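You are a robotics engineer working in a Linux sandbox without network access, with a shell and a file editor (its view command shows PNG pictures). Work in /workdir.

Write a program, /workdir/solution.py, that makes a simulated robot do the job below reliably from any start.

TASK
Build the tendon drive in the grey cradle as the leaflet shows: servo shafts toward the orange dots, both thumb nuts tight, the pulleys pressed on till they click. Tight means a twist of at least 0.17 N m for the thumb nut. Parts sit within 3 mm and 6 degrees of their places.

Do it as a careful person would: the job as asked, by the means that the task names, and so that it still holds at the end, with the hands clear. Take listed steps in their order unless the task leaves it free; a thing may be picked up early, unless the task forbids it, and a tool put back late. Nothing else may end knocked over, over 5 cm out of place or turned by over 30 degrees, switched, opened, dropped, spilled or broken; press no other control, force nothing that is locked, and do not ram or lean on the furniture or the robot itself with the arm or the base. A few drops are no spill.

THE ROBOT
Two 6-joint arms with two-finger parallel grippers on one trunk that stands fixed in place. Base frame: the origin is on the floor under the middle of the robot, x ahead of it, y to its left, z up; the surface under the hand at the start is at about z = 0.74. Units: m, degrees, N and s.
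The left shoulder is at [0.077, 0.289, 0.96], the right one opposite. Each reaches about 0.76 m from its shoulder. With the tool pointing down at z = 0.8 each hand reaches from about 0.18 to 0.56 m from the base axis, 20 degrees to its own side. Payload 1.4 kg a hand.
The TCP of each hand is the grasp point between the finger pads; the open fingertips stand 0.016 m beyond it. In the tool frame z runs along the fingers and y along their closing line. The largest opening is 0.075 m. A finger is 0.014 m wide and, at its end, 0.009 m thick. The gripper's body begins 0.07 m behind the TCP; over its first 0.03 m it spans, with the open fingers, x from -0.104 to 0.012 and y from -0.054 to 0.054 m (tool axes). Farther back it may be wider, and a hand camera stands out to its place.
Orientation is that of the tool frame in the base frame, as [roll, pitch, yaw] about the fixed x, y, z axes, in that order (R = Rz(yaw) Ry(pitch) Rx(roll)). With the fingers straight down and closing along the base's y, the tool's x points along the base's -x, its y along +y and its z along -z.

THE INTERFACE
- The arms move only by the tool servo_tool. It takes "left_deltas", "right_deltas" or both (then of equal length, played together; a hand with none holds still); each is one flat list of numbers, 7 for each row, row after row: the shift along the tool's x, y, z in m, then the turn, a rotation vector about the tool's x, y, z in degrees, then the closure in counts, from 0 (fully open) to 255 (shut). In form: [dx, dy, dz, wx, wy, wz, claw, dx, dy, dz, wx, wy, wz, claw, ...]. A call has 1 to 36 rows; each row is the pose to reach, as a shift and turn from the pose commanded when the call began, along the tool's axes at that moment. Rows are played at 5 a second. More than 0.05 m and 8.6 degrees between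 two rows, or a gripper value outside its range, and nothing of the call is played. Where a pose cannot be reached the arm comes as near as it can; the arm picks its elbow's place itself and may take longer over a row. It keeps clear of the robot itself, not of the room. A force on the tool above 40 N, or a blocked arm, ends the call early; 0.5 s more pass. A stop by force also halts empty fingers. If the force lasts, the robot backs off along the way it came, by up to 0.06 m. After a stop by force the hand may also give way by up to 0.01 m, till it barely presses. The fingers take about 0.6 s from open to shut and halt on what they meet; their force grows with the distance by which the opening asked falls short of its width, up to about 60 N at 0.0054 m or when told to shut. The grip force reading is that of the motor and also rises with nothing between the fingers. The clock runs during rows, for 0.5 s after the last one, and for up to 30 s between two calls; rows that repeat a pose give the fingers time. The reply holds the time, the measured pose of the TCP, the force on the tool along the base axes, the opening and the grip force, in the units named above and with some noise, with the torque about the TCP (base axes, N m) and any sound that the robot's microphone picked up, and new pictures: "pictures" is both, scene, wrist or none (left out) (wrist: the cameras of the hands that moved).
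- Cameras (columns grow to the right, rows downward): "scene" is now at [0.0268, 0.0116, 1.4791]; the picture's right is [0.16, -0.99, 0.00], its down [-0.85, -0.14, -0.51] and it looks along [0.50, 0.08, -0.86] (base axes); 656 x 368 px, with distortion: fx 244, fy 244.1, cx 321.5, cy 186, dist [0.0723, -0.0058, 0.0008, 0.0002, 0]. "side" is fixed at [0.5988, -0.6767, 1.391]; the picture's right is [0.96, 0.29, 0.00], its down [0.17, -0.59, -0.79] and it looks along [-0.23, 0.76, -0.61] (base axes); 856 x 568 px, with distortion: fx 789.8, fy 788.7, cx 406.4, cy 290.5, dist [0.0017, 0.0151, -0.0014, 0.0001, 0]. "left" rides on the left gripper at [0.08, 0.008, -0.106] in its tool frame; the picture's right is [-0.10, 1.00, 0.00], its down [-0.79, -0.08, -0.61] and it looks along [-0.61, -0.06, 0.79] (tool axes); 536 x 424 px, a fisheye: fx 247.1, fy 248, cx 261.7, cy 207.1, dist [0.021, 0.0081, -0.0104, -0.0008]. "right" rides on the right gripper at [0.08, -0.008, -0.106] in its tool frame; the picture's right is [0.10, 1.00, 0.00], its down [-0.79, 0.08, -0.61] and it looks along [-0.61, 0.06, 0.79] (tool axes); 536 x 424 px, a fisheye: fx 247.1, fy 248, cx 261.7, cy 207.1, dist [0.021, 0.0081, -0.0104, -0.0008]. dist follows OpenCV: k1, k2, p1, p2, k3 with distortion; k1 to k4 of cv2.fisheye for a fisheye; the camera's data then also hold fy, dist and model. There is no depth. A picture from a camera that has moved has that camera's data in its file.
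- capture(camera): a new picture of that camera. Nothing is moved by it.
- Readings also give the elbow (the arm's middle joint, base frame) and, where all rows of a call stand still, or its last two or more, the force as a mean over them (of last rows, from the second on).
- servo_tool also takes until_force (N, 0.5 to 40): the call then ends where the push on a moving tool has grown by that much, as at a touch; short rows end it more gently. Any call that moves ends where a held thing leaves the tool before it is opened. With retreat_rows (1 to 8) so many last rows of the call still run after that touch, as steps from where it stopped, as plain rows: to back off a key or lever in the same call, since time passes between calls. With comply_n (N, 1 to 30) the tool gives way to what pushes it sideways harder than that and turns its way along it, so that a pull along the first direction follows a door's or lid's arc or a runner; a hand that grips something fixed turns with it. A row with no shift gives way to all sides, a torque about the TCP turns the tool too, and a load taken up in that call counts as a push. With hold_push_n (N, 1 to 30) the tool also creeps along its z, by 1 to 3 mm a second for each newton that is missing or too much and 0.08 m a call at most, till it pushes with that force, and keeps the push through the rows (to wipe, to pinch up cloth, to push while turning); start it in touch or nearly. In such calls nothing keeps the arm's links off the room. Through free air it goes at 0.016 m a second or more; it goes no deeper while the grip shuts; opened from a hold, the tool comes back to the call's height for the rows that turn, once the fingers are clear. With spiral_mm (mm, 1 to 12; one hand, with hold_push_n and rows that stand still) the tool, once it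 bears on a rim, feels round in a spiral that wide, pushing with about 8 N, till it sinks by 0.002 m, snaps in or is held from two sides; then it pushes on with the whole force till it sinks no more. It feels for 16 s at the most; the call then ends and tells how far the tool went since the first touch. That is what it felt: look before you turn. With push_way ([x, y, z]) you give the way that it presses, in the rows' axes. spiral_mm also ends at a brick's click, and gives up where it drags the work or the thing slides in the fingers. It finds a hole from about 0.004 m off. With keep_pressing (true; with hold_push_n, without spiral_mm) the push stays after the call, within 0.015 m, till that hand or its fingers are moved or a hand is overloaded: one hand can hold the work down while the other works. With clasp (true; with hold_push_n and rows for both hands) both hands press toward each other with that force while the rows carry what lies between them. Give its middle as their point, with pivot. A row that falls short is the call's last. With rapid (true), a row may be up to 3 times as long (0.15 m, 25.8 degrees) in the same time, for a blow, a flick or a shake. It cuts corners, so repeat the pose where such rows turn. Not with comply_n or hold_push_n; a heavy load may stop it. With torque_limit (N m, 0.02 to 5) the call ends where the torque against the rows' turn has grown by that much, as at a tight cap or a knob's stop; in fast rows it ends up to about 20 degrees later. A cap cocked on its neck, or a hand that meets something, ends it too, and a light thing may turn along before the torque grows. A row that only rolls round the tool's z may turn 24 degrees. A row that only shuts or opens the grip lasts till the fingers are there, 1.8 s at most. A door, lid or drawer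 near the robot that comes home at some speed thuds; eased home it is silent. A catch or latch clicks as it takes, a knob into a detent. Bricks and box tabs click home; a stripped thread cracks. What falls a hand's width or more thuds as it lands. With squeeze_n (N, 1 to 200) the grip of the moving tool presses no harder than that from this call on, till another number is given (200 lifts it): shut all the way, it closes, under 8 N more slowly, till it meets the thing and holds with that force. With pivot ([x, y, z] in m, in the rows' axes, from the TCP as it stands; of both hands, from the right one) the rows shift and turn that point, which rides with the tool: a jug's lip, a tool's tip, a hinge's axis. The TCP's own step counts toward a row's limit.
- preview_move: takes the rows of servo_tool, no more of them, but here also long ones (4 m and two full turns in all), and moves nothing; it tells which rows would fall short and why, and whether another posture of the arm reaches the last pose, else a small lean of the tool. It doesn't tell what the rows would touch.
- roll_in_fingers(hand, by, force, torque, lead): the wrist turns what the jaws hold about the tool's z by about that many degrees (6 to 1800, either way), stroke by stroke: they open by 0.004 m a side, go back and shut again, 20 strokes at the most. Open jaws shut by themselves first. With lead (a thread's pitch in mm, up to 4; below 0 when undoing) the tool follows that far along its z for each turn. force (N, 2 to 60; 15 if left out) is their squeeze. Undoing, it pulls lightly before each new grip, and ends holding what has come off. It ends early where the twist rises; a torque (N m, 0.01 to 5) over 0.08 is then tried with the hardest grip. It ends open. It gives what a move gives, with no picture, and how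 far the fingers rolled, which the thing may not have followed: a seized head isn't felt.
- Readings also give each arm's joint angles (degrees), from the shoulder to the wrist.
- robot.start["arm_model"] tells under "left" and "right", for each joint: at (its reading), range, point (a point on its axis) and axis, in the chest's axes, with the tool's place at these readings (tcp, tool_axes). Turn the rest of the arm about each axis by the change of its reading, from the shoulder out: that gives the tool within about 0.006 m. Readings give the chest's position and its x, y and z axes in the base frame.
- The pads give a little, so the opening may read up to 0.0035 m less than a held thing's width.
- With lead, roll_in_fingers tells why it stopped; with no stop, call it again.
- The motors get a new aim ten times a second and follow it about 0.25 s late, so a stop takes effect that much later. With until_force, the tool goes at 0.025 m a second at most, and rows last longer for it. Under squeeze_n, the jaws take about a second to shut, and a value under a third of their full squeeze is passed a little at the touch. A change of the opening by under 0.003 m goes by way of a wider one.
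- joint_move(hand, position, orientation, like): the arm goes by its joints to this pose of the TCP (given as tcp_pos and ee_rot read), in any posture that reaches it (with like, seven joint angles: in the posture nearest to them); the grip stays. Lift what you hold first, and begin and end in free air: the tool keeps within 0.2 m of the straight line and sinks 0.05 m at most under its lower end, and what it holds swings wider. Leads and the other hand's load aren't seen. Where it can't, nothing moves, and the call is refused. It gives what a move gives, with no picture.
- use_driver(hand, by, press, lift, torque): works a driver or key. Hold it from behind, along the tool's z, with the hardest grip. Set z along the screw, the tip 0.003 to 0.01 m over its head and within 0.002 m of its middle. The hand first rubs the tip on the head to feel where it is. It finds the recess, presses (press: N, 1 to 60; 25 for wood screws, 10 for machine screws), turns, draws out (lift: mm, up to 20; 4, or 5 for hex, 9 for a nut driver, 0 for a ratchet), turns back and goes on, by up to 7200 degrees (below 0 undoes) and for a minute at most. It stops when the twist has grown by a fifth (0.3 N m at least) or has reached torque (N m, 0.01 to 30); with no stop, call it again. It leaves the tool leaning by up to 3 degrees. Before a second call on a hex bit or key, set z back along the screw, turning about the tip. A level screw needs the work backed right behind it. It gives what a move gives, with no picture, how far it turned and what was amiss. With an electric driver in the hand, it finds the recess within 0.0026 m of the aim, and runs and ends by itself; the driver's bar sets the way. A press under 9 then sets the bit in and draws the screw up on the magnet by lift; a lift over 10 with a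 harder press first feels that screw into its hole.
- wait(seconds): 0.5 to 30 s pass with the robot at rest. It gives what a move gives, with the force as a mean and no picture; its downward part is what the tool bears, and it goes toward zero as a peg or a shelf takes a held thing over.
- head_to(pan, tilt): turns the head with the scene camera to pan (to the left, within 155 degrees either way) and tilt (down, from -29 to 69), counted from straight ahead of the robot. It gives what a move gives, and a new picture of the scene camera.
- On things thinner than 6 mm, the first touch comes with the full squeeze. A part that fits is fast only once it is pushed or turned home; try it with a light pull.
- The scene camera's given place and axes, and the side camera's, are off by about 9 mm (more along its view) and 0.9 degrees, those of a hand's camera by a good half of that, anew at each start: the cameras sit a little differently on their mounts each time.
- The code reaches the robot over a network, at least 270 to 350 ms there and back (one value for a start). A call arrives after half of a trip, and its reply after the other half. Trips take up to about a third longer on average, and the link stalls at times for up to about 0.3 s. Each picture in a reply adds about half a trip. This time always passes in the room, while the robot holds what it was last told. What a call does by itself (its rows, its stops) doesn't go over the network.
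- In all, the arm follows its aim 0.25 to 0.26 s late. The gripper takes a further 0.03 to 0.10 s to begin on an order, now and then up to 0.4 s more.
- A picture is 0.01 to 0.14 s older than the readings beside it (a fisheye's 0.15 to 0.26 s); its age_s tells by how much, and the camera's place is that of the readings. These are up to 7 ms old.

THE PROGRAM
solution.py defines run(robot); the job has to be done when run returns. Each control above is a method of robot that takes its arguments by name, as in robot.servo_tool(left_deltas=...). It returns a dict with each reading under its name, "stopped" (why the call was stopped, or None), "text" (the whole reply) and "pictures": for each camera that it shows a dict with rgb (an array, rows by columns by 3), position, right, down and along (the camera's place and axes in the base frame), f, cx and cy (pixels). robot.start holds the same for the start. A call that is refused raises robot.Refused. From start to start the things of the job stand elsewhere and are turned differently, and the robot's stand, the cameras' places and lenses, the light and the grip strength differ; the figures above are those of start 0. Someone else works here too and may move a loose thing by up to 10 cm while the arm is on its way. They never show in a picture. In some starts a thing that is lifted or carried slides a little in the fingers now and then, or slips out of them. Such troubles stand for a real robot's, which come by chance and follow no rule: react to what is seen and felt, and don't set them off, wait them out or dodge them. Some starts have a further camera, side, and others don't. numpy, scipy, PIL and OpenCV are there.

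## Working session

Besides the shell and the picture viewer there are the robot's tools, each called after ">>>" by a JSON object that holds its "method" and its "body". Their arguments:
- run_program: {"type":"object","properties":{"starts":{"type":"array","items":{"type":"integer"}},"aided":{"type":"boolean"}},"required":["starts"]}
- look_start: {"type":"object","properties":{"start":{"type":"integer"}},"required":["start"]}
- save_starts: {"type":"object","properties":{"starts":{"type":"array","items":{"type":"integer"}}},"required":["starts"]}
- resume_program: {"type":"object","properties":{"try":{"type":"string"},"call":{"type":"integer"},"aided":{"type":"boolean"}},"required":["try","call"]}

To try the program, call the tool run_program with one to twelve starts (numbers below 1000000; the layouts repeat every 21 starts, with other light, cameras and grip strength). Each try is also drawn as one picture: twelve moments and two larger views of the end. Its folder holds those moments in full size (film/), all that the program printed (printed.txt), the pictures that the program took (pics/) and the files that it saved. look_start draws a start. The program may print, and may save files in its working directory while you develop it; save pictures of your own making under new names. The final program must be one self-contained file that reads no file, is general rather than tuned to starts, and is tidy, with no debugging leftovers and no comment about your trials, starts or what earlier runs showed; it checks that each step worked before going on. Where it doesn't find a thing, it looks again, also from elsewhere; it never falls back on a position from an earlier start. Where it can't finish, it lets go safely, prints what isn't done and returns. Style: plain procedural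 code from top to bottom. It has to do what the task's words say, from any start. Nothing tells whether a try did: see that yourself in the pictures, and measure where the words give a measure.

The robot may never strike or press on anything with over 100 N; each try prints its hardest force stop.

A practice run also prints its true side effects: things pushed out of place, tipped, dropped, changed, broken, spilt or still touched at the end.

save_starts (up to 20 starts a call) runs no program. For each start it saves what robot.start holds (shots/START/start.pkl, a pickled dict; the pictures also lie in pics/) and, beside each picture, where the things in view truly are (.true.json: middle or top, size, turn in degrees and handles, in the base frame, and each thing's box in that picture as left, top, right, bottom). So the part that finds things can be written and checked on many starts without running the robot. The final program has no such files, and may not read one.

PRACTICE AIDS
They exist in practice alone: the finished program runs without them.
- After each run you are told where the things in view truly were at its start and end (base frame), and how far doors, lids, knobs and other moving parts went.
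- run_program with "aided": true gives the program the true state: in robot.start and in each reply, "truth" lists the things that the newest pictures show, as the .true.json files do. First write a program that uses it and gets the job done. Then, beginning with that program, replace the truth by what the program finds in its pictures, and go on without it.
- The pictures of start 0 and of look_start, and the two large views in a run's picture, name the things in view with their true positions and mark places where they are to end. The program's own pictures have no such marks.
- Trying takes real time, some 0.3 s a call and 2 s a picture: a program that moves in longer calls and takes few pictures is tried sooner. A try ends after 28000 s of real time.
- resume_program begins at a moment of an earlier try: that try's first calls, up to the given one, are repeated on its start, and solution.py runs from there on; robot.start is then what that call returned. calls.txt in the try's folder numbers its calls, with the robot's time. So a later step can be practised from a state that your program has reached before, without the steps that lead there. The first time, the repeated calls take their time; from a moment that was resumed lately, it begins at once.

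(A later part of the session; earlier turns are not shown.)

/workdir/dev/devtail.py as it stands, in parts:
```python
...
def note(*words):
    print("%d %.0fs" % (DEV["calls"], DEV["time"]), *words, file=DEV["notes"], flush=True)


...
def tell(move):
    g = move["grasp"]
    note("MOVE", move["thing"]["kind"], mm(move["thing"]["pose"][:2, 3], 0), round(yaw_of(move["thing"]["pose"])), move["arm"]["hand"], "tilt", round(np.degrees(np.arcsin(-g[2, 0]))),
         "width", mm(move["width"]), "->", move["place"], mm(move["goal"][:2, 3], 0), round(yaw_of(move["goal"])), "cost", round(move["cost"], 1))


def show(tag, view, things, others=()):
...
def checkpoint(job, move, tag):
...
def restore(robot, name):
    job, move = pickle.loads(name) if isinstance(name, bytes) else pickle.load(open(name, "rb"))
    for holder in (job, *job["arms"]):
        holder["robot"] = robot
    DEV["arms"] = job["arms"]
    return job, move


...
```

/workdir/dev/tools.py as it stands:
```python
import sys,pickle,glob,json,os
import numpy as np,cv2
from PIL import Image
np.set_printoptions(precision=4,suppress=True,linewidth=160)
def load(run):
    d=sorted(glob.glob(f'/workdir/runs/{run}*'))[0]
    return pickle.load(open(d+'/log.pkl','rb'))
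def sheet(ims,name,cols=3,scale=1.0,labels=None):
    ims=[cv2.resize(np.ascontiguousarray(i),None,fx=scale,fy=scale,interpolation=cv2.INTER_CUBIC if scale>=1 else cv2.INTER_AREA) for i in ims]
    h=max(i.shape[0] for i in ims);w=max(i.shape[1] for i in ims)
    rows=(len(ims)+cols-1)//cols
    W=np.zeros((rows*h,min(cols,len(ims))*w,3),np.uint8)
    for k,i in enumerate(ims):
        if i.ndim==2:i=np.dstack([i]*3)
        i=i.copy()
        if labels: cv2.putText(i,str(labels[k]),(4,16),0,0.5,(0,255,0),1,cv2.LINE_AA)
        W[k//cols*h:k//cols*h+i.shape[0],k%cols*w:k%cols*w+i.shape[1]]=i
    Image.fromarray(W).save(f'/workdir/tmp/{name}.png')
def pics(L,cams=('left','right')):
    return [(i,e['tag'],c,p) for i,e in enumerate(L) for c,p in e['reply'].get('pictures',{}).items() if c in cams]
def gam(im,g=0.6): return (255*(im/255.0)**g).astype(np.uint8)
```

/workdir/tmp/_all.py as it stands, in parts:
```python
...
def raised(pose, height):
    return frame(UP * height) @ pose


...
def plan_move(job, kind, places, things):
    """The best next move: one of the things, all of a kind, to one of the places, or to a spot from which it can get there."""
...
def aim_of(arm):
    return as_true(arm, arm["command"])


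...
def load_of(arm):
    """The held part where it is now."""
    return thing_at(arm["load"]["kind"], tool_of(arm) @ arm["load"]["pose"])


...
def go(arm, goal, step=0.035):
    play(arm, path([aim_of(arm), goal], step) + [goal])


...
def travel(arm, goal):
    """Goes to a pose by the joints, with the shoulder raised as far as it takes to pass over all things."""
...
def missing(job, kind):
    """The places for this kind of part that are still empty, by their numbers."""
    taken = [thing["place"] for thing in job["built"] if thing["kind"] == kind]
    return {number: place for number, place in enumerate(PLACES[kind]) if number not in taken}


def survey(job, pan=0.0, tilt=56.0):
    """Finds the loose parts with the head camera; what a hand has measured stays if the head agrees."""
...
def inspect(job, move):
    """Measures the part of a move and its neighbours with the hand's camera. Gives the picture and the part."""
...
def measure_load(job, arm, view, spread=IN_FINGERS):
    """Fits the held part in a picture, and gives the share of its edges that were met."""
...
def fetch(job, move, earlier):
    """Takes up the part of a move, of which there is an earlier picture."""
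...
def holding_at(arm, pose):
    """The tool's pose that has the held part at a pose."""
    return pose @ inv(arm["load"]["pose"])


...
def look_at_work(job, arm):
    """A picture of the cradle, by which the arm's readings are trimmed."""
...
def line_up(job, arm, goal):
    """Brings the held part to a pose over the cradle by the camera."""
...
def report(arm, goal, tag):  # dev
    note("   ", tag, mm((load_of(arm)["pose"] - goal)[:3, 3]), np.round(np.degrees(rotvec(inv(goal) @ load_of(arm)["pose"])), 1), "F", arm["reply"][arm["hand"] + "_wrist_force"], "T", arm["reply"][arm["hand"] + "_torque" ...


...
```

```bash
cd /workdir && cat dev/src/6_survey.py dev/src/7_handling.py dev/src/8_run.py dev/devtail.py dev/build.py
```

```text
# ---------------------------------------------------------------- getting one's bearings

OFFSET_SPREAD = np.array([1.0, 1.5, 1.5, 2.0, 1.5, 3.5])
SURE = 0.55  # the share of its edges that a thing must show to be taken for real


def head_view(job, pan=0.0, tilt=56.0):
    """A picture from the head with both arms out of its way; once the cradle's place is known, the camera's is set by it."""
    for arm in job["arms"]:
        park(arm)
    view = view_of(job["robot"].head_to(pan=pan, tilt=tilt)["pictures"]["scene"])
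    if job["built"]:
        cradle = job["built"][0]
        seen = locate(view, cradle, job["built"], 0.04, 4)
        view["pose"] = cradle["pose"] @ inv(seen["pose"]) @ view["pose"]
    return view


def ground_in(view, known):
    """The heights of what bounds the bare table: pale boards and walls are tall, other things low, the floor nothing."""
    paint = pixels_at(view["paint"], project(view, GRID))
    unknown = ~covered(view, known, GRID)
    rough = cv2.morphologyEx(((paint != WOOD) & unknown).astype(np.uint8), cv2.MORPH_OPEN, np.ones((21, 21), np.uint8)) > 0
    floor = np.cumsum(~rough, 0) == 0
    pale = rough & (cv2.blur((rough & np.isin(paint, (WHITE, GREY))).astype(np.float32), (21, 21)) > 0.25)
    tall = np.minimum(3.5 * STEP * np.cumsum(pale, 0), 0.4) * pale
    return cv2.dilate(np.maximum(tall, np.where(floor, 1e-5, 0.04) * rough).astype(np.float32), np.ones((3, 5), np.uint8))


def solve_offsets(job, sights):
    """The joints' offsets and the cradle's place that agree best with how the hand cameras saw the cradle."""
    def cradle_at(guess):
        return frame([*guess[:2], TABLE], yawed(guess[2]))

    def misses(guess):
        rows = [guess[3:] / np.tile(OFFSET_SPREAD, 2), (guess[:3] - first) / [0.02, 0.02, 2]]
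        for number, joints, seen in sights:
            arm = job["arms"][number]
            miss = inv(cradle_at(guess)) @ pose_at(arm["hand"], joints + guess[3:].reshape(2, 6)[number]) @ arm["mount"] @ seen
            rows += [miss[:3, 3] / 0.0008, np.degrees(rotvec(miss)) / 0.25]
        return np.concatenate(rows)

    first = job["first guess"]
    best = least_squares(misses, [*first, *np.zeros(12)], x_scale=[0.01, 0.01] + [1] * 13, loss="soft_l1", f_scale=2)
    job["built"][0]["pose"] = cradle_at(best.x)
    for arm, offsets in zip(job["arms"], best.x[3:].reshape(2, 6)):
        arm["offsets"] = offsets
    note("  solved", mm(best.x[:2]), np.round(best.x[2:], 1), "worst", np.round(np.abs(best.fun[15:]).max(), 1))  # dev


def calibrate(job):
    """Finds the cradle, and lets each hand look at it from three sides."""
    for pan, tilt in ((0, 56), (20, 50), (-20, 62), (0, 42)):
        found = find(head_view(job, pan, tilt), "cradle", [], 1)
        if found and found[0]["share"] > 0.45:
            break
    else:
        raise Setback("the cradle was not found")
    job["built"], job["first guess"], sights = found, np.array([*found[0]["pose"][:2, 3], yaw_of(found[0]["pose"])]), []
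    for number, arm in enumerate(job["arms"]):
        given, views = arm["mount"], []
        for share in (0.5, 0.0, 1.0, 0.25, 0.75):
            poses = viewpoints(arm, job["built"][0]["pose"][:3, 3] + 0.02 * UP, 0.11)
            if not poses or sum(sight[0] == number for sight in sights) == 3:
                break
            travel(arm, poses[round(share * (len(poses) - 1))])
            views.append(look(arm))
            arm["mount"] = find_mount(given, views)
            view = dict(views[-1], pose=tool_of(arm) @ arm["mount"])
            seen = locate(view, job["built"][0], [], 0.07, 12, (20, 20, 20, 5, 5, 8))
            seen = fit([view], seen, [], seen["pose"], (20, 20, 20, 5, 5, 8))
            note(arm["hand"], "cradle", round(seen["share"], 2), mm(seen["pose"][:3, 3] - job["built"][0]["pose"][:3, 3]))  # dev
            show("cradle", view, [seen])  # dev
            if seen["share"] > SURE:
                sights.append((number, joints_for(arm["hand"], read_pose(arm["reply"], arm["hand"])), inv(view["pose"]) @ seen["pose"]))
                solve_offsets(job, sights)
        park(arm)
    job["arms"] = [arm for number, arm in enumerate(job["arms"]) if sum(sight[0] == number for sight in sights) > 1]
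    if not job["arms"]:
        raise Setback("the hand cameras did not find the cradle")


def missing(job, kind):
    """The places for this kind of part that are still empty, by their numbers."""
    taken = [thing["place"] for thing in job["built"] if thing["kind"] == kind]
    return {number: place for number, place in enumerate(PLACES[kind]) if number not in taken}


def survey(job, pan=0.0, tilt=56.0):
    """Finds the loose parts with the head camera; what a hand has measured stays if the head agrees."""
    view, earlier, bare = head_view(job, pan, tilt), job["loose"], 1.0
    loose = [thing for thing in earlier if thing["kind"] == "rest" and thing.get("bare")]
    for kind in ("plate", "servo", "pulley", "nut"):
        for thing in find(view, kind, job["built"] + loose, len(missing(job, kind)), bare) if missing(job, kind) else ():
            same = [old for old in earlier if old["kind"] == kind and old.get("measured") and np.linalg.norm((old["pose"] - thing["pose"])[:2, 3]) < 0.016]
            if same or thing["share"] > SURE:
                loose.append((same + [thing])[0])
        if kind == "plate":
            if not any(thing["kind"] == "rest" for thing in loose):
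                loose += [thing_at("rest", raised(thing["pose"], -REST_HEIGHT)) for thing in loose]
            job["ground"] = ground_in(view, job["built"] + loose)
            bare = job["ground"] == 0
    job["loose"] = loose
    note("survey", [(thing["kind"][:2], *mm(thing["pose"][:2, 3], 0), round(thing.get("share", 0), 2)) for thing in loose])  # dev
    show("survey", view, job["built"] + loose)  # dev


# ---------------------------------------------------------------- taking and putting parts

PADS = frame([0, 0, 0.008])
IN_FINGERS = (1.5, 0.4, 1.5, 0.7, 2, 0.7)


def replace(job, old, new):
    job["loose"] = [thing for thing in job["loose"] if thing is not old] + ([new] if new else [])


def inspect(job, move):
    """Measures the part of a move and its neighbours with the hand's camera. Gives the picture and the part."""
    arm, thing = move["arm"], move["thing"]
    for other in job["arms"]:
        if other is not arm:
            park(other)
    grasp = thing["pose"] @ move["spin"] @ move["grasp"]
    arm["opening"] = 0.06
    travel(arm, min(viewpoints(arm, thing["pose"][:3, 3] + 0.015 * UP, 0.1), key=lambda pose: apart(pose, grasp)[1]))
    view = look(arm)
    found = recognize(view, thing, job["built"] + job["loose"], 0.02, ON_TABLE_NEARBY)
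    note("  inspect", round(found["share"], 2), mm((found["pose"] - thing["pose"])[:3, 3]), round(apart(found["pose"], thing["pose"])[1]))  # dev
    show("inspect", view, [found], job["built"])  # dev
    if found["share"] < SURE:
        replace(job, thing, None)
        raise Setback(f"the {thing['kind']} is not where it was")
    found["measured"] = True
    replace(job, thing, found)
    for other in job["loose"]:
        if other["kind"] == "rest" and thing["kind"] == "plate" and not other.get("bare"):
            other["pose"] = raised(found["pose"], -REST_HEIGHT)
        elif other is not found and other["kind"] != "rest" and apart(other["pose"], found["pose"])[0] < 0.13:
            seen = locate(view, other, job["built"] + job["loose"], 0.012, 10, ON_TABLE_NEARBY)
            other.update(seen if seen["share"] > 0.7 else {})
    return view, found


def measure_load(job, arm, view, spread=IN_FINGERS):
    """Fits the held part in a picture, and gives the share of its edges that were met."""
    before = load_of(arm)
    seen = fit([view], before, job["built"] + job["loose"], tool_of(arm) @ PADS, spread, (8, 5, 3, 2, 2))
    change = inv(tool_of(arm) @ PADS) @ seen["pose"] @ inv(before["pose"]) @ tool_of(arm) @ PADS  # dev
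    note("    load", round(seen["share"], 2), mm(change[:3, 3]), np.round(np.degrees(rotvec(change)), 1), "gap", mm(gap_of(arm)))  # dev
    if seen["share"] > 0.4:
        arm["load"]["pose"] = inv(tool_of(arm)) @ seen["pose"]
    return seen["share"]


def fetch(job, move, earlier):
    """Takes up the part of a move, of which there is an earlier picture."""
    arm, thing = move["arm"], move["thing"]
    grasp, others = move["spin"] @ move["grasp"], [other for other in job["built"] + job["loose"] if other is not thing]
    arm["opening"] = move["gap"]
    travel(arm, raised(thing["pose"] @ grasp, HOVER))
    view = look(arm)
    found = locate(view, thing, others, 0.008, 0, ON_TABLE_NEARBY)
    if found["share"] < SURE:
        show("lost", view, [found], others)  # dev
        replace(job, thing, None)
        raise Setback(f"the {thing['kind']} is not where it was")
    upright = frame([*found["pose"][:2, 3], foot_height(found)], yawed(yaw_of(found["pose"])))
    found = fit([earlier, view], dict(found, pose=upright), others, upright, ON_TABLE_NEARBY)
    note("  hover", round(found["share"], 2), mm(found["pose"][:3, 3]), mm((found["pose"] - thing["pose"])[:3, 3]), round(yaw_of(found["pose"]), 1))  # dev
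    show("hover", view, [found], others)  # dev
    target = found["pose"] @ grasp
    settle(arm, raised(target, 0.025), 0.002)
    settle(arm, target, 0.0012)
    open_to(arm, 0)
    note("  gripped", mm(gap_of(arm)), mm(move["width"]), arm["reply"][arm["hand"] + "_grip_force"], mm((tool_of(arm) - target)[:3, 3]))  # dev
    replace(job, thing, None)
    if abs(gap_of(arm) - move["width"] + 0.001) > 0.004:
        open_to(arm, move["gap"])
        raise Setback(f"the fingers missed the {thing['kind']}")
    arm["load"] = thing_at(thing["kind"], frame((inv(tool_of(arm)) @ target)[:3, 3] * [1, 0, 1]) @ inv(move["grasp"]))
    arm["load"]["gap"] = gap_of(arm)
    for other in job["loose"]:
        other["bare"] = other.get("bare") or thing["kind"] == "plate"
    go(arm, raised(aim_of(arm), HOVER), 0.015)
    view = look(arm)
    measure_load(job, arm, view)
    show("lifted", view, [load_of(arm)], others)  # dev


def foot_height(thing):
    return TABLE + REST_HEIGHT * (thing["kind"] == "plate" and thing["pose"][2, 3] > TABLE + REST_HEIGHT / 2)


def holding_at(arm, pose):
    """The tool's pose that has the held part at a pose."""
    return pose @ inv(arm["load"]["pose"])


def let_go(arm, opening):
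    """Takes the strain off the arm, opens the fingers and lifts them clear."""
    go(arm, tool_of(arm))
    open_to(arm, opening)
    arm["load"] = None
    go(arm, raised(tool_of(arm), 0.04), 0.015)


def set_down(job, move):
    """Puts the held part on the table."""
    arm = move["arm"]
    travel(arm, raised(holding_at(arm, move["goal"]), HOVER))
    measure_load(job, arm, look(arm))
    steer(arm, holding_at(arm, raised(move["goal"], 0.008)))
    steer(arm, holding_at(arm, raised(move["goal"], -0.005)), 0.005)
    note("  set down", mm((load_of(arm)["pose"] - move["goal"])[:3, 3]))  # dev
    job["loose"].append(dict(thing_at(move["thing"]["kind"], move["goal"]), measured=True))
    let_go(arm, move["gap"])


# ---------------------------------------------------------------- fitting parts in the cradle

ENTRY = {"servo": 0.018, "plate": 0.0165, "nut": 0.012, "pulley": 0.006}  # how high over its place a part first meets the work


def look_at_work(job, arm):
    """A picture of the cradle, by which the arm's readings are trimmed."""
    view, cradle = look(arm), job["built"][0]
    others = job["built"] + job["loose"] + ([load_of(arm)] if arm["load"] else [])
    about = frame([*tool_of(arm)[:2, 3], TABLE + 0.03])
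    seen = fit([view], cradle, others, about, (2, 2, 2, 0.5, 0.5, 0.5), (8, 5, 3, 2, 2))
    change = inv(about) @ cradle["pose"] @ inv(seen["pose"]) @ about  # dev
    note("    work", round(seen["share"], 2), mm(change[:3, 3]), np.round(np.degrees(rotvec(change)), 1))  # dev
    if seen["share"] > 0.4:
        arm["trim"] = cradle["pose"] @ inv(seen["pose"]) @ arm["trim"]
    return dict(view, pose=tool_of(arm) @ arm["mount"])


def miss_of(arm, goal):
    """How far the held part lies from a goal, in the goal's axes."""
    return (inv(goal) @ load_of(arm)["pose"])[:3, 3]


def line_up(job, arm, goal):
    """Brings the held part to a pose over the cradle by the camera."""
    for _ in range(3):
        settle(arm, holding_at(arm, goal), 0.0008)
        view = look_at_work(job, arm)
        measure_load(job, arm, view)
        note("  lined", mm((load_of(arm)["pose"] - goal)[:3, 3]), np.round(np.degrees(rotvec(inv(goal) @ load_of(arm)["pose"])), 1))  # dev
        show("line", view, [load_of(arm), *job["built"]], job["loose"])  # dev
        if np.linalg.norm(miss_of(arm, goal)[:2]) < 0.0008:
            break


def report(arm, goal, tag):  # dev
    note("   ", tag, mm((load_of(arm)["pose"] - goal)[:3, 3]), np.round(np.degrees(rotvec(inv(goal) @ load_of(arm)["pose"])), 1), "F", arm["reply"][arm["hand"] + "_wrist_force"], "T", arm["reply"][arm["hand"] + "_torque"], sound(arm))  # dev


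def insert(job, arm, goal):
    """Lowers the held part into its place, feeling round for the way in."""
    entry = ENTRY[arm["load"]["kind"]]
    travel(arm, raised(holding_at(arm, goal), entry + 0.025))
    measure_load(job, arm, look_at_work(job, arm))
    for attempt in range(3):
        line_up(job, arm, raised(goal, entry + 0.005))
        steer(arm, holding_at(arm, raised(goal, entry - 0.008)), 0.004)
        report(arm, goal, "down")  # dev
        middle = aim_of(arm)
        for radius in (0.003, 0.005):
            if miss_of(arm, goal)[2] > entry - 0.003:
                play(arm, [frame(radius * np.array([np.cos(angle), np.sin(angle), 0])) @ middle for angle in np.radians(range(0, 400, 30))] + [middle])
                report(arm, goal, "felt")  # dev
        if miss_of(arm, goal)[2] < entry - 0.003:
            go(arm, raised(middle, -entry - 0.008), 0.006)
            report(arm, goal, "pushed")  # dev
            view = look_at_work(job, arm)
            measure_load(job, arm, view)
            report(arm, goal, "seen")  # dev
            show("seated", view, [load_of(arm), *job["built"]], job["loose"])  # dev
            return
        view = look_at_work(job, arm)
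        measure_load(job, arm, view)
        report(arm, goal, "stuck")  # dev
        show("stuck", view, [load_of(arm), *job["built"]], job["loose"])  # dev
        go(arm, raised(tool_of(arm), 0.01))
    raise Setback("it does not go in")


# ---------------------------------------------------------------- the job

def move_next(job, kind):
    """Takes one part of a kind to its place, or nearer to it."""
    survey(job)
    move = plan_move(job, kind, missing(job, kind), [thing for thing in job["loose"] if thing["kind"] == kind])
    for _ in range(2):
        tell(move)  # dev
        arm = move["arm"]
        view, thing = inspect(job, move)
        move = plan_move(job, kind, missing(job, kind), [thing])
        if move["arm"] is arm:
            break
    tell(move)  # dev
    fetch(job, move, view)
    if move["place"] is None:
        set_down(job, move)
        return
    checkpoint(job, move, "held")  # dev
    insert(job, move["arm"], move["goal"])
    let_go(move["arm"], move["width"] + LOOSE)
    job["built"].append(dict(thing_at(kind, move["goal"]), place=move["place"]))


def run(robot):
    job = {"robot": robot, "arms": [new_arm(robot, hand) for hand in SIDE], "built": [], "loose": []}
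    calibrate(job)
    for kind in ("servo", "plate"):
        checkpoint(job, None, kind)  # dev
        for _ in range(7):
            if missing(job, kind):
                move_next(job, kind)
    for arm in job["arms"]:
        park(arm)
    checkpoint(job, None, "end")  # dev


# ================================================================ development only
import pickle, time, traceback
DEV = {"calls": 0, "shown": 0, "time": 0.0, "log": [], "notes": open("notes.txt", "w")}
np.set_printoptions(suppress=True, linewidth=200, legacy="1.25")


def mm(value, digits=1):
    return np.round(np.asarray(value) * 1e3, digits)


def note(*words):
    print("%d %.0fs" % (DEV["calls"], DEV["time"]), *words, file=DEV["notes"], flush=True)


def sound(arm):
    return [line for line in arm["reply"]["text"].split("\n") if not any(line.startswith(key) for key in ("time_s", "left_", "right_", "chest", "head"))]


def tell(move):
    g = move["grasp"]
    note("MOVE", move["thing"]["kind"], mm(move["thing"]["pose"][:2, 3], 0), round(yaw_of(move["thing"]["pose"])), move["arm"]["hand"], "tilt", round(np.degrees(np.arcsin(-g[2, 0]))),
         "width", mm(move["width"]), "->", move["place"], mm(move["goal"][:2, 3], 0), round(yaw_of(move["goal"])), "cost", round(move["cost"], 1))


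def show(tag, view, things, others=()):
    scale = 2
    image = cv2.resize((255 * (np.clip(view["rgb"] * 0.85, 0, 255) / 255) ** 0.7).astype(np.uint8), None, fx=scale, fy=scale, interpolation=cv2.INTER_CUBIC)
    for thing in things:
        own, _, _, weight = edges_of(view, thing, list(things) + list(others), 3.0)
        for (u, v), w in zip((project(view, carry(thing["pose"], own)) + 0.5) * scale - 0.5, weight):
            cv2.circle(image, (int(u * 16), int(v * 16)), 10, (0, 255, 0) if w > 0.9 else (0, 160, 255), -1, cv2.LINE_AA, 4)
    name = "v%03d_%s" % (DEV["calls"], tag)
    cv2.imwrite(name + ".jpg", image[..., ::-1], [cv2.IMWRITE_JPEG_QUALITY, 88])
    slim = {key: value for key, value in view.items() if key in ("pose", "lens", "gap")}
    DEV["log"].append({"show": name, "view": slim, "picture": DEV["picture"], "things": pickle.loads(pickle.dumps(list(things))), "others": pickle.loads(pickle.dumps(list(others))),
                       "arms": {arm["hand"]: pickle.loads(pickle.dumps({key: arm[key] for key in ("mount", "offsets", "trim", "load")})) for arm in DEV.get("arms", ())}})


def checkpoint(job, move, tag):
    note("CHECKPOINT", tag)
    robot = job["robot"]
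    for holder in (job, *job["arms"]):
        holder["robot"] = None
    for arm in job["arms"]:
        arm["reply"] = dict(arm["reply"], pictures={})
    pickle.dump((job, move), open("state%03d.pkl" % DEV["calls"], "wb"))
    for holder in (job, *job["arms"]):
        holder["robot"] = robot


def restore(robot, name):
    job, move = pickle.loads(name) if isinstance(name, bytes) else pickle.load(open(name, "rb"))
    for holder in (job, *job["arms"]):
        holder["robot"] = robot
    DEV["arms"] = job["arms"]
    return job, move


class Logged:
    def __init__(self, robot):
        self.robot, self.start, self.Refused = robot, robot.start, robot.Refused

    def __getattr__(self, name):
        def call(**words):
            reply = getattr(self.robot, name)(**words)
            DEV["calls"] += 1
            DEV["time"] = reply.get("time_s", DEV["time"])
            for camera, picture in reply.get("pictures", {}).items():
                DEV["picture"] = dict(picture, rgb=cv2.imencode(".png", picture["rgb"])[1])
            DEV["log"].append({"call": DEV["calls"], "name": name, "words": words, "reply": dict(reply, pictures={})})
            return reply
        return call


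real_run, real_new_arm = run, new_arm


def new_arm(robot, hand):
    arm = real_new_arm(robot, hand)
    DEV.setdefault("arms", []).append(arm)
    return arm


def run(robot):
    began = time.time()
    try:
        real_run(Logged(robot))
    except Exception:
        note(traceback.format_exc())
        print(traceback.format_exc()[-600:])
    finally:
        pickle.dump(DEV["log"], open("log.pkl", "wb"))
        print("calls", DEV["calls"], "sim", DEV["time"], "real", round(time.time() - began), "cpu", round(time.process_time()))
import sys,glob,re
src=''.join(open(f).read() for f in sorted(glob.glob('/workdir/dev/src/*.py')))
if len(sys.argv)>1 and sys.argv[1]=='final':
    src=''.join(l for l in src.splitlines(True) if not l.rstrip().endswith('# dev'))
    src=re.sub(r'\n{4,}','\n\n\n',src)
else:
    for extra in sys.argv[1:]: src+='\n\n'+open(extra).read()
    src+=open('/workdir/dev/devtail.py').read()
open('/workdir/solution.py','w').write(src)
compile(src,'solution.py','exec')
```

```bash
cd /workdir && ls runs runs/007* | head -80; ls start0/pics; cat dev/lib.py dev/sv.py dev/rl.py
```

```text
runs:
003_start8
004_start0
005_start0
005_start10
005_start13
005_start17
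005_start19
005_start6
006_start0
007_start0
007_start10
007_start13

runs/007_start0:
calls.txt
film
film.png
log.pkl
notes.txt
pics
printed.txt
solution.py
state024.pkl
state036.pkl
state068.pkl
state103.pkl
state126.pkl
v007_cradle.jpg
v009_cradle.jpg
v012_cradle.jpg
v016_cradle.jpg
v018_cradle.jpg
v021_cradle.jpg
v025_survey.jpg
v027_inspect.jpg
v029_hover.jpg
v036_lifted.jpg
v041_line.jpg
v046_line.jpg
v049_line.jpg
v052_seated.jpg
v058_survey.jpg
v060_inspect.jpg
v062_hover.jpg
v068_lifted.jpg
v076_line.jpg
v081_line.jpg
v083_line.jpg
v086_seated.jpg
v092_survey.jpg
v094_inspect.jpg
v096_hover.jpg
v103_lifted.jpg
v110_line.jpg
v115_line.jpg
v120_line.jpg
v123_seated.jpg
v129_survey.jpg
v131_inspect.jpg
v133_hover.jpg

runs/007_start10:
calls.txt
film
film.png
log.pkl
notes.txt
pics
printed.txt
solution.py
state024.pkl
state037.pkl
state071.pkl
state104.pkl
state116.pkl
state131.pkl
state152.pkl
v007_cradle.jpg
v009_cradle.jpg
000_left.json
000_left.png
000_right.json
000_right.png
000_scene.json
000_scene.png
000_side.json
000_side.png
from tools import *
import time
def source(upto=9):
    out=''
    for f in sorted(glob.glob('/workdir/dev/src/*.py')):
        if int(os.path.basename(f)[0])<=upto: out+=open(f).read()
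    return out.replace('#SHAPES#',open('/workdir/dev/shapes_param.py').read()+'SHAPES={k:make_shapes(k,p) for k,p in PAR.items()}\n')
open('/workdir/tmp/_all.py','w').write(source())
exec(compile(source(),'/workdir/tmp/_all.py','exec'))
CP={0:(.436,0),1:(.486,.05),2:(.436,0),3:(.486,0),4:(.486,.05),5:(.436,0),6:(.385,.15),7:(.436,0),8:(.536,0),9:(.486,.05),10:(.436,.15),11:(.486,.15),12:(.486,0),13:(.385,.05),14:(.486,0),15:(.436,.05),16:(.486,0),17:(.436,.10),18:(.385,.10),19:(.385,.05),20:(.436,.10)}
NAMES={'servo':'servo','clamp plate':'plate','tendon pulley':'pulley','thumb nut':'nut','plate rest':'rest'}
def truth_things(s):
    seen={}
    for f in glob.glob(f'/workdir/shots/{s%21}/pics/*.true.json'):
        for t in json.load(open(f))['things']: seen[(t['name'],tuple(t['centre']))]=t
    out=[thing_at('cradle',frame([*CP[s%21],0.74]))]
    for k in sorted(seen):
        t=seen[k]
        if t['name'] in NAMES:
            b=thing_at(NAMES[t['name']],frame([*t['centre'][:2],0.754 if t['name']=='clamp plate' else 0.74],yawed(t['yaw']+90)));b['true']=b['pose'].copy();out.append(b)
    return out
def overlay(view,things,others=(),scale=3,crop=None,g=0.7,pixels=2.5,at=None):
    im=cv2.resize(gam(np.clip(view['rgb'].astype(np.float32)*0.85,0,255),g),None,fx=scale,fy=scale,interpolation=cv2.INTER_CUBIC);allp=[]
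    for b in things:
        own,n,mix,w=edges_of(view,b,list(things)+list(others),pixels)
        uv=project(view,carry(b['pose'],own));allp.append(uv)
        for (u,v),ww in zip((uv+0.5)*scale-0.5,w): cv2.circle(im,(int(u*16),int(v*16)),12,(0,255,0) if ww>0.9 else (0,160,255),-1,cv2.LINE_AA,4)
    if crop is not None:
        allp=np.vstack(allp);c=((allp.min(0)+allp.max(0))/2*scale).astype(int) if len(allp) else np.array([0,0])
        if at is not None: c=(project(view,np.asarray(at))*scale).astype(int)
        x=int(np.clip(c[0]-crop[0]//2,0,max(0,im.shape[1]-crop[0])));y=int(np.clip(c[1]-crop[1]//2,0,max(0,im.shape[0]-crop[1])))
        im=im[y:y+crop[1],x:x+crop[0]]
    return im
note=lambda *a:print(*a)
show=lambda *a:None
mm=lambda v,d=1:np.round(np.asarray(v)*1e3,d).tolist()
import sys;sys.path.insert(0,'/workdir/dev')
from tools import *
os.system("rm -f /workdir/tmp/a.png")
# sv.py run crop(x,y,w,h or -) scale cols names...
run,crop,scale,cols=sys.argv[1:5];ims=[];lab=[]
for n in sys.argv[5:]:
    r=run
    if ':' in n: r,n=n.split(':')
    f=sorted(glob.glob(f'/workdir/runs/{r}/v{n}*.jpg')+glob.glob(f'/workdir/runs/{r}/{n}*.png'))[0];im=np.array(Image.open(f).convert('RGB'))
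    if crop!='-': x,y,w,h=map(int,crop.split(','));im=im[y:y+h,x:x+w]
    ims.append(im);lab.append(os.path.basename(f))
sheet(ims,'a',int(cols),float(scale),lab)
import sys,pickle,glob
L=pickle.load(open(glob.glob(f'/workdir/runs/{sys.argv[1]}/log.pkl')[0],'rb'))
C={e['call']:e for e in L if 'call' in e}
for k in sys.argv[2:]:
    e=C[int(k) if int(k)>0 else max(C)];print(e['name'],{a:(b if 'deltas' not in a else len(b)//7) for a,b in e['words'].items()});print(e['reply']['text'])
```

View /workdir/start0/pics/000_side.png

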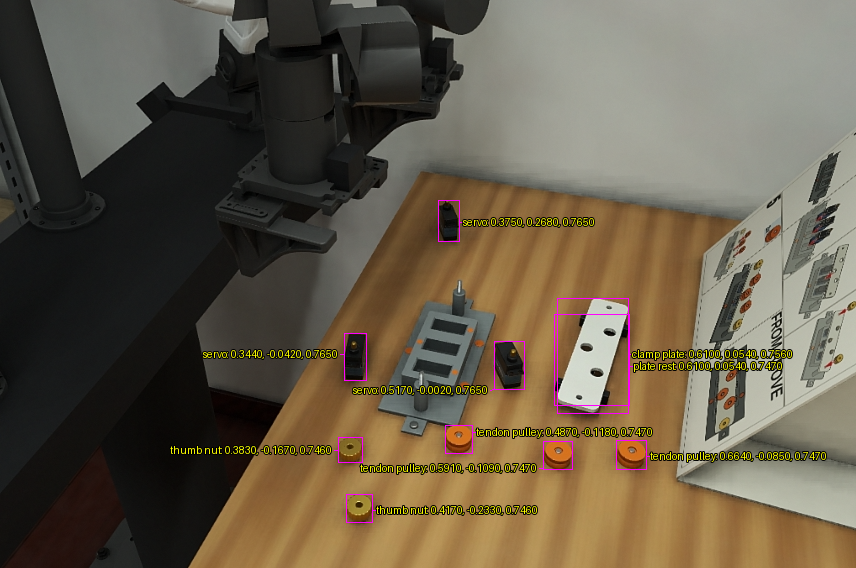

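View /workdir/tmp/leaf.png

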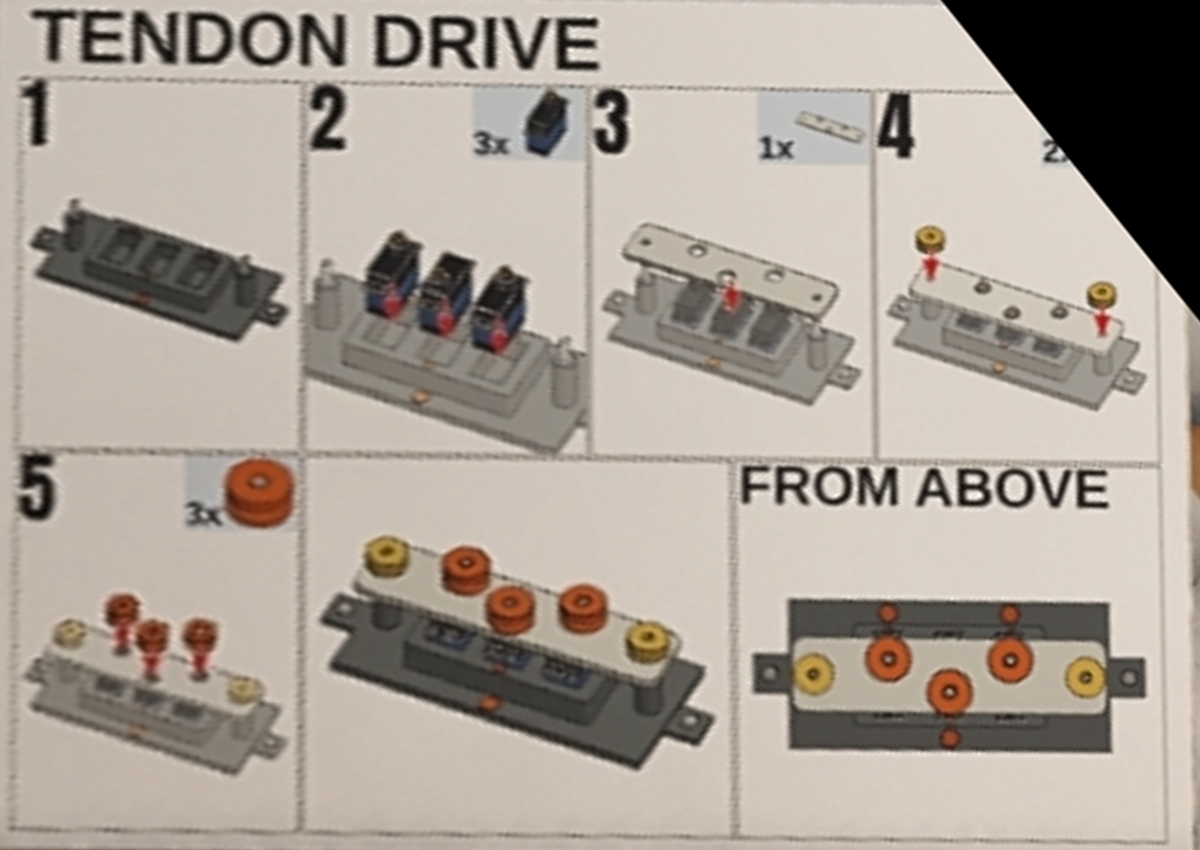

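```bash
cd /workdir && tail -42 runs/007_start10/notes.txt; tail -5 runs/007_start10/calls.txt; cat runs/007_start10/printed.txt | tail; python3 dev/rl.py 007_start10 149
```

```text
106 231s     work 0.83 [ 0.7  0.6 -1.3] [ 0.  -0.2 -0. ]
106 231s     load 0.76 [-0.4 -0.   0.3] [ 0.   0.3 -0. ] gap 18.9
109 236s     settled 3 [ 0.7 -0.1 -0.1] 0.14
110 237s     work 0.84 [-0.5 -0.4 -0.4] [ 0.1  0.  -0.1]
110 237s     load 0.49 [ 0.1 -0.1  0. ] [ 0.4  0.5 -0. ] gap 18.9
110 237s   lined [-0.1 -0.8 -0.5] [-0.3  0.5  0.1]
111 240s     down [-0.6 -0.6  8.2] [-0.1  0.1  0.1] F [0.6, 0.2, 0.6] T [0.0, 0.08, -0.02] ["left joints allow a turn about the tool's z of: [150.0, -90.0]"]
112 242s     pushed [-0.5 -0.6 -0.6] [-0.2 -0.   0.1] F [0.9, 0.5, 6.8] T [0.02, 0.02, -0.01] ["left joints allow a turn about the tool's z of: [150.0, -90.0]"]
113 244s     work 0.81 [-0.1  0.6  0.9] [-0.1  0.   0.1]
113 244s     load 0.43 [ 0.2 -0.2 -0.2] [ 0.1 -0.4 -0.2] gap 18.9
113 244s     seen [-0.5 -0.1  0.6] [-0.3 -0.4  0.4] F [1.5, 0.7, 7.2] T [0.06, 0.09, 0.03] ["left joints allow a turn about the tool's z of: [150.0, -90.0]"]
116 249s CHECKPOINT plate
119 255s survey [('pl', 551.0, 134.0, 0.99), ('re', 551.0, 134.0, 0), ('pu', 375.0, 238.0, 1.0), ('pu', 403.0, -146.0, 0.9), ('pu', 339.0, 25.0, 0.73), ('nu', 500.0, -19.0, 1.0), ('nu', 379.0, -88.0, 0.98)]
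119 255s MOVE plate [551. 134.] -17 left tilt 0 width 46.8 -> 0 [437. 141.] -1 cost 6.2
121 264s   inspect 0.94 [-1.3 -2.5  0.9] 1
121 264s MOVE plate [550. 131.] -17 left tilt 0 width 46.8 -> 0 [437. 141.] -1 cost 6.2
123 269s   hover 0.91 [549.9 131.3 755.2] [ 0.3  0.2 -0.3] -16.8
124 271s     settled 1 [-0.7  0.7 -0.9] 0.31
128 276s     settled 4 [ 1.2 -0.1  1.1] 0.36
129 278s   gripped 44.8 46.8 56.9 [ 0.5 -0.5  1.8]
131 281s     load 0.72 [ 0.8 -0.1 -2. ] [-0.4  0.1  0.2] gap 44.8
131 281s CHECKPOINT held
133 286s     work 0.82 [-0.  -0.4 -0.4] [-0.1  0.3  0.2]
133 286s     load 0.78 [-0. -0.  0.] [-0.4  0.   0. ] gap 44.8
136 290s     settled 3 [-0.5 -0.4 -0.1] 0.17
137 292s     work 0.83 [ 0.1 -0.4 -0.3] [ 0.  -0.1 -0.1]
137 292s     load 0.75 [ 0.  -0.  -0.1] [-0.3 -0.   0. ] gap 44.8
137 292s   lined [-0.4 -0.7 -0.3] [ 0.1 -0.3 -0. ]
140 296s     settled 3 [ 0.6 -0.5  0.2] 0.2
141 298s     work 0.82 [-0.  -0.8  0.1] [ 0.1 -0.  -0.1]
141 298s     load 0.75 [-0. -0. -0.] [-0.2  0.   0. ] gap 44.8
141 298s   lined [ 0.6 -1.4  0.4] [ 0.  -0.3 -0.1]
142 300s     settled 1 [ 0.1 -0.2 -0.2] 0.17
143 301s     work 0.85 [-0.1 -0.4  0.3] [-0.1 -0.1 -0. ]
143 301s     load 0.76 [-0. -0.  0.] [-0.2  0.  -0. ] gap 44.8
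143 301s   lined [-0.1 -0.5  0.1] [ 0.1 -0.3 -0.1]
144 304s     down [-0.6 -0.3  8.1] [ 0.2 -0.2 -0.1] F [0.0, -1.3, -0.7] T [0.08, 0.04, 0.08] ["left joints allow a turn about the tool's z of: [50.0, -190.0]"]
145 306s     pushed [ 1.  -0.6 -0.3] [-0.2 -0.3 -0.1] F [-4.6, 0.9, 7.3] T [-0.31, -0.15, -0.04] ["left joints allow a turn about the tool's z of: [50.0, -190.0]"]
146 307s     work 0.84 [-0.5  0.1  0.6] [ 0.   0.1 -0. ]
146 307s     load 0.83 [0.1 0.  0.1] [ 0.1 -0.1  0. ] gap 44.8
146 307s     seen [ 0.6 -0.5  0.2] [-0.3 -0.1 -0.1] F [-4.3, 1.4, 7.2] T [-0.21, -0.17, -0.02] ["left joints allow a turn about the tool's z of: [50.0, -190.0]"]
152 320s CHECKPOINT end
148 311.0 s servo_tool
149 312.6 s servo_tool
150 317.5 s servo_tool
151 319.1 s servo_tool
152 320.2 s joint_move
calls 152 sim 320.2 real 244 cpu 52
servo_tool {'left_deltas': 4}
time_s: 312.6
left_tcp_pos: [0.4341, 0.1736, 0.8294]
left_ee_rot: [-176.9, -0.6, 92.6]
left_wrist_force: [-2.2, 0.6, -2.5]
left_torque: [0.0, -0.07, -0.01]
left_finger_gap: 0.0537
left_grip_force: 0.1
left_joint angles: [24.0, 40.4, 0.0, 84.8, 57.9, 89.1, -63.4]
left_elbow: [0.2343, 0.2204, 1.1637]
right_tcp_pos: [0.2505, -0.2897, 1.1197]
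right_ee_rot: [-180.0, 24.9, -179.8]
right_wrist_force: [0.1, -0.3, 0.9]
right_torque: [0.01, -0.02, 0.0]
right_finger_gap: 0.0749
right_grip_force: 0.0
right_joint angles: [3.6, -20.8, 0.0, 88.2, 87.7, 91.4, 3.1]
right_elbow: [-0.013, -0.3043, 1.2055]
left joints allow a turn about the tool's z of: [50.0, -190.0]
chest position: [0.0001, -0.0001, 0.9598]
chest axes: [[1.0, 0.0, 0.0], [0.0, 1.0, 0.0], [0.0, 0.0, 1.0]]
head pan, tilt: [0.0, 56.1]
```

```bash
cd /workdir && cat > dev/embed.py <<'E'
import sys,zlib,base64
b=open(sys.argv[1],'rb').read()
open('/workdir/tmp/state.py','w').write('import zlib,base64\nSTATE=zlib.decompress(base64.b64decode(%r))\n'%base64.b64encode(zlib.compress(b,9)))
E
python3 dev/embed.py runs/007_start10/state152.pkl; ls -la tmp/state.py
cat > dev/x1.py <<'E'
def truth(arm, name):
    return [(t["centre"], t.get("yaw"), {k: v for k, v in t.items() if k not in ("name", "centre", "yaw", "box", "size")}) for t in arm["reply"].get("truth", []) if t["name"] == name]

def run(robot):
    job, _ = restore(robot, STATE)
    kind = "nut"
    survey(job)
    move = plan_move(job, kind, missing(job, kind), [thing for thing in job["loose"] if thing["kind"] == kind])
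    for _ in range(2):
        tell(move)  # dev
        arm = move["arm"]
        view, thing = inspect(job, move)
        move = plan_move(job, kind, missing(job, kind), [thing])
        if move["arm"] is arm:
            break
    tell(move)
    fetch(job, move, view)
    arm, goal, entry = move["arm"], move["goal"], 0.012
    travel(arm, raised(holding_at(arm, goal), entry + 0.025))
    measure_load(job, arm, look_at_work(job, arm))
    line_up(job, arm, raised(goal, entry + 0.005))
    checkpoint(job, move, "lined")
    for depth in (0.009, 0.004, 0.0, -0.005):
        go(arm, raised(aim_of(arm), -0.005), 0.004)
        report(arm, goal, "down")
    view = look_at_work(job, arm)
    measure_load(job, arm, view)
    report(arm, goal, "seen")
    note(arm["reply"].get("truth"))
    show("seated", view, [load_of(arm), *job["built"]], job["loose"])
    checkpoint(job, move, "on")
E
python3 dev/build.py tmp/state.py dev/x1.py
```

```text
-rw-r--r-- 1 agent agent 9104 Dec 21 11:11 tmp/state.py
```

>>> {"method": "resume_program", "body": {"try": "007_start10", "call": 152, "aided": true}}

```text
start 10: the program ran to its end; ended at 370 s after 34 calls; force stops 0; side effects: wh nut1 is still touched; picture: runs/008_start10/film.png
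truly, at the start (base frame, m): servo middle [0.46, 0.329, 0.765], turned -139.0 degrees; servo middle [0.357, 0.152, 0.765], turned -27.0 degrees; servo middle [0.309, 0.193, 0.765], turned 177.0 degrees; clamp plate middle [0.548, 0.145, 0.756], turned -105.0 degrees; thumb nut middle [0.502, -0.007, 0.746], turned 112.0 degrees; thumb nut middle [0.385, -0.078, 0.746], turned -138.0 degrees; tendon pulley middle [0.406, -0.135, 0.747], turned 80.0 degrees; tendon pulley middle [0.374, 0.245, 0.747], turned -167.0 degrees; tendon pulley middle [0.342, 0.032, 0.747], turned 4.0 degrees; plate rest middle [0.548, 0.145, 0.747], turned -105.0 degrees; folded orange t-shirt middle [0.466, -0.387, 0.792], turned -90.0 degrees; folded orange t-shirt middle [0.466, -0.392, 0.771], turned -89.0 degrees
truly, at the end (base frame, m): servo middle [0.436, 0.112, 0.771], turned -90.0 degrees; servo middle [0.436, 0.188, 0.771], turned -90.0 degrees; servo middle [0.436, 0.15, 0.771], turned 90.0 degrees; clamp plate middle [0.436, 0.151, 0.785], turned -90.0 degrees; thumb nut middle [0.502, -0.007, 0.746], turned 112.0 degrees; thumb nut middle [0.435, 0.059, 0.806], turned -110.0 degrees; tendon pulley middle [0.406, -0.135, 0.747], turned 80.0 degrees; tendon pulley middle [0.374, 0.245, 0.747], turned -167.0 degrees; tendon pulley middle [0.342, 0.032, 0.747], turned 4.0 degrees; plate rest middle [0.548, 0.145, 0.747], turned -105.0 degrees; leaflet middle [0.78, 0.243, 0.873], turned -80.0 degrees; folded orange t-shirt middle [0.466, -0.387, 0.792], turned -90.0 degrees; folded orange t-shirt middle [0.466, -0.392, 0.771], turned -89.0 degrees; folded orange t-shirt middle [0.466, -0.387, 0.75], turned -91.0 degrees
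calls 34 sim 369.7 real 44 cpu 7
```

```bash
cd /workdir && cut -c1-420 runs/008_start10/notes.txt; ls runs/008_start10; python3 dev/sv.py 008_start10 236,124,600,500 1 2 $(ls runs/008_start10 | grep -E '^v.*(hover|lifted|line|seated)' | cut -c2-4 | tail -4)
```

```text
1 315s survey [('re', 550.0, 131.0, 0), ('pu', 401.0, -146.0, 0.9), ('pu', 339.0, 26.0, 0.82), ('pu', 376.0, 239.0, 0.81), ('nu', 379.0, -88.0, 1.0), ('nu', 500.0, -20.0, 1.0)]
1 315s MOVE nut [379. -88.] 0 left tilt 0 width 24.6 -> 0 [435.  56.] 79 cost 2.3
3 324s   inspect 0.84 [ 4.5  1.2 -1.4] 0
3 324s MOVE nut [383. -87.] 0 left tilt 0 width 24.6 -> 0 [435.  56.] 79 cost 2.3
5 328s   hover 0.66 [381.2 -86.6 741.9] [-2.2  0.   3.4] -0.0
7 331s     settled 2 [-0.   0.6 -0. ] 0.3
9 334s     settled 2 [0.6 0.3 0.3] 0.15
10 335s   gripped 23.5 24.6 56.6 [ 0.1 -0.  -0.1]
12 338s     load 0.36 [-1.6 -0.3 -0.6] [ 0.  -1.2  0. ] gap 23.5
14 342s     work 0.91 [-1.   0.2 -1.4] [ 0.2 -0.1 -0.1]
14 342s     load 0.58 [-1.7  0.   1.2] [ 0.1 -2.8  0. ] gap 23.5
18 348s     settled 4 [-1.2  0.  -0.6] 0.2
19 349s     work 0.94 [ 0.7  0.8 -0.1] [ 0.1 -0.   0. ]
19 349s     load 0.76 [-1.1 -0.2  1.9] [ 0.1 -1.4  0. ] gap 23.2
19 349s   lined [-0.1  2.  -2.6] [-0.  -1.4 -0.1]
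23 355s     settled 4 [ 2.1 -1.2  1.7] 0.33
24 356s     work 0.93 [ 0.4  1.  -0.2] [-0.   0.   0.2]
24 356s     load 0.84 [-0.6 -0.1  1.2] [ 0.1 -0.8  0. ] gap 23.2
24 356s   lined [3.2 0.5 0.4] [-0.5 -0.8  0.1]
28 361s     settled 4 [-1.  -1.3 -0. ] 0.41
29 362s     work 0.92 [ 0.1 -0.4  0.1] [ 0.1 -0.1 -0. ]
29 362s     load 0.84 [-0.3 -0.1  0.6] [ 0.1 -0.5  0. ] gap 23.2
29 362s   lined [-0.7 -1.3 -0.7] [ 0.  -0.2 -0.3]
29 362s CHECKPOINT lined
30 364s     down [-0.2 -1.6 15.1] [-0.2 -0.2 -0.2] F [-0.1, 0.1, 0.8] T [0.03, 0.05, -0.01] ["left joints allow a turn about the tool's z of: [230.0, -10.0]"]
31 366s     down [-0.5 -1.   9. ] [-0.1 -0.3 -0.2] F [-4.4, 1.3, 0.2] T [0.04, -0.01, 0.01] ["left joints allow a turn about the tool's z of: [230.0, -10.0]"]
32 367s     down [-0.5 -1.7  5.3] [-0.4 -0.2 -0.2] F [-0.4, 0.3, 0.1] T [0.02, -0.01, -0.02] ["left joints allow a turn about the tool's z of: [230.0, -10.0]"]
33 369s     down [-0.  -1.3  4.9] [-0.4 -0.2 -0.2] F [-0.7, 0.2, 3.3] T [0.16, 0.01, 0.0] ["left joints allow a turn about the tool's z of: [230.0, -10.0]"]
34 370s     work 0.9 [-0.2 -0.4  0.4] [-0.1  0.1 -0.1]
34 370s     load 0.72 [-0.1 -0.   0.1] [ 0.1 -0.   0. ] gap 23.2
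34 370s     seen [ 0.  -1.6  5.2] [-0.4 -0.1 -0.3] F [0.6, -0.2, 1.8] T [0.15, 0.04, 0.03] ["left joints allow a turn about the tool's z of: [230.0, -10.0]"]
34 370s [{'name': 'servo', 'centre': [0.436, 0.112, 0.771], 'size': [0.02, 0.054, 0.05], 'yaw': -90.0, 'tilt': 0, 'foot_top_z': [0.746, 0.796]}, {'name': 'servo', 'centre': [0.436, 0.188, 0.771], 'size': [0.02, 0.054, 0.05], 'yaw': -90.0, 'tilt': 0, 'foot_top_z': [0.746, 0.796]}, {'name': 'servo', 'centre': [0.436, 0.15, 0.771], 'size': [0.02, 0.054, 0.05], 'yaw': 90.0, 'tilt': 0, 'foot_top_z': [0.746, 0.796]}, {'nam
34 370s CHECKPOINT on
calls.txt
film
film.png
log.pkl
notes.txt
pics
printed.txt
solution.py
state029.pkl
state034.pkl
v001_survey.jpg
v003_inspect.jpg
v005_hover.jpg
v012_lifted.jpg
v019_line.jpg
v024_line.jpg
v029_line.jpg
v034_seated.jpg
```

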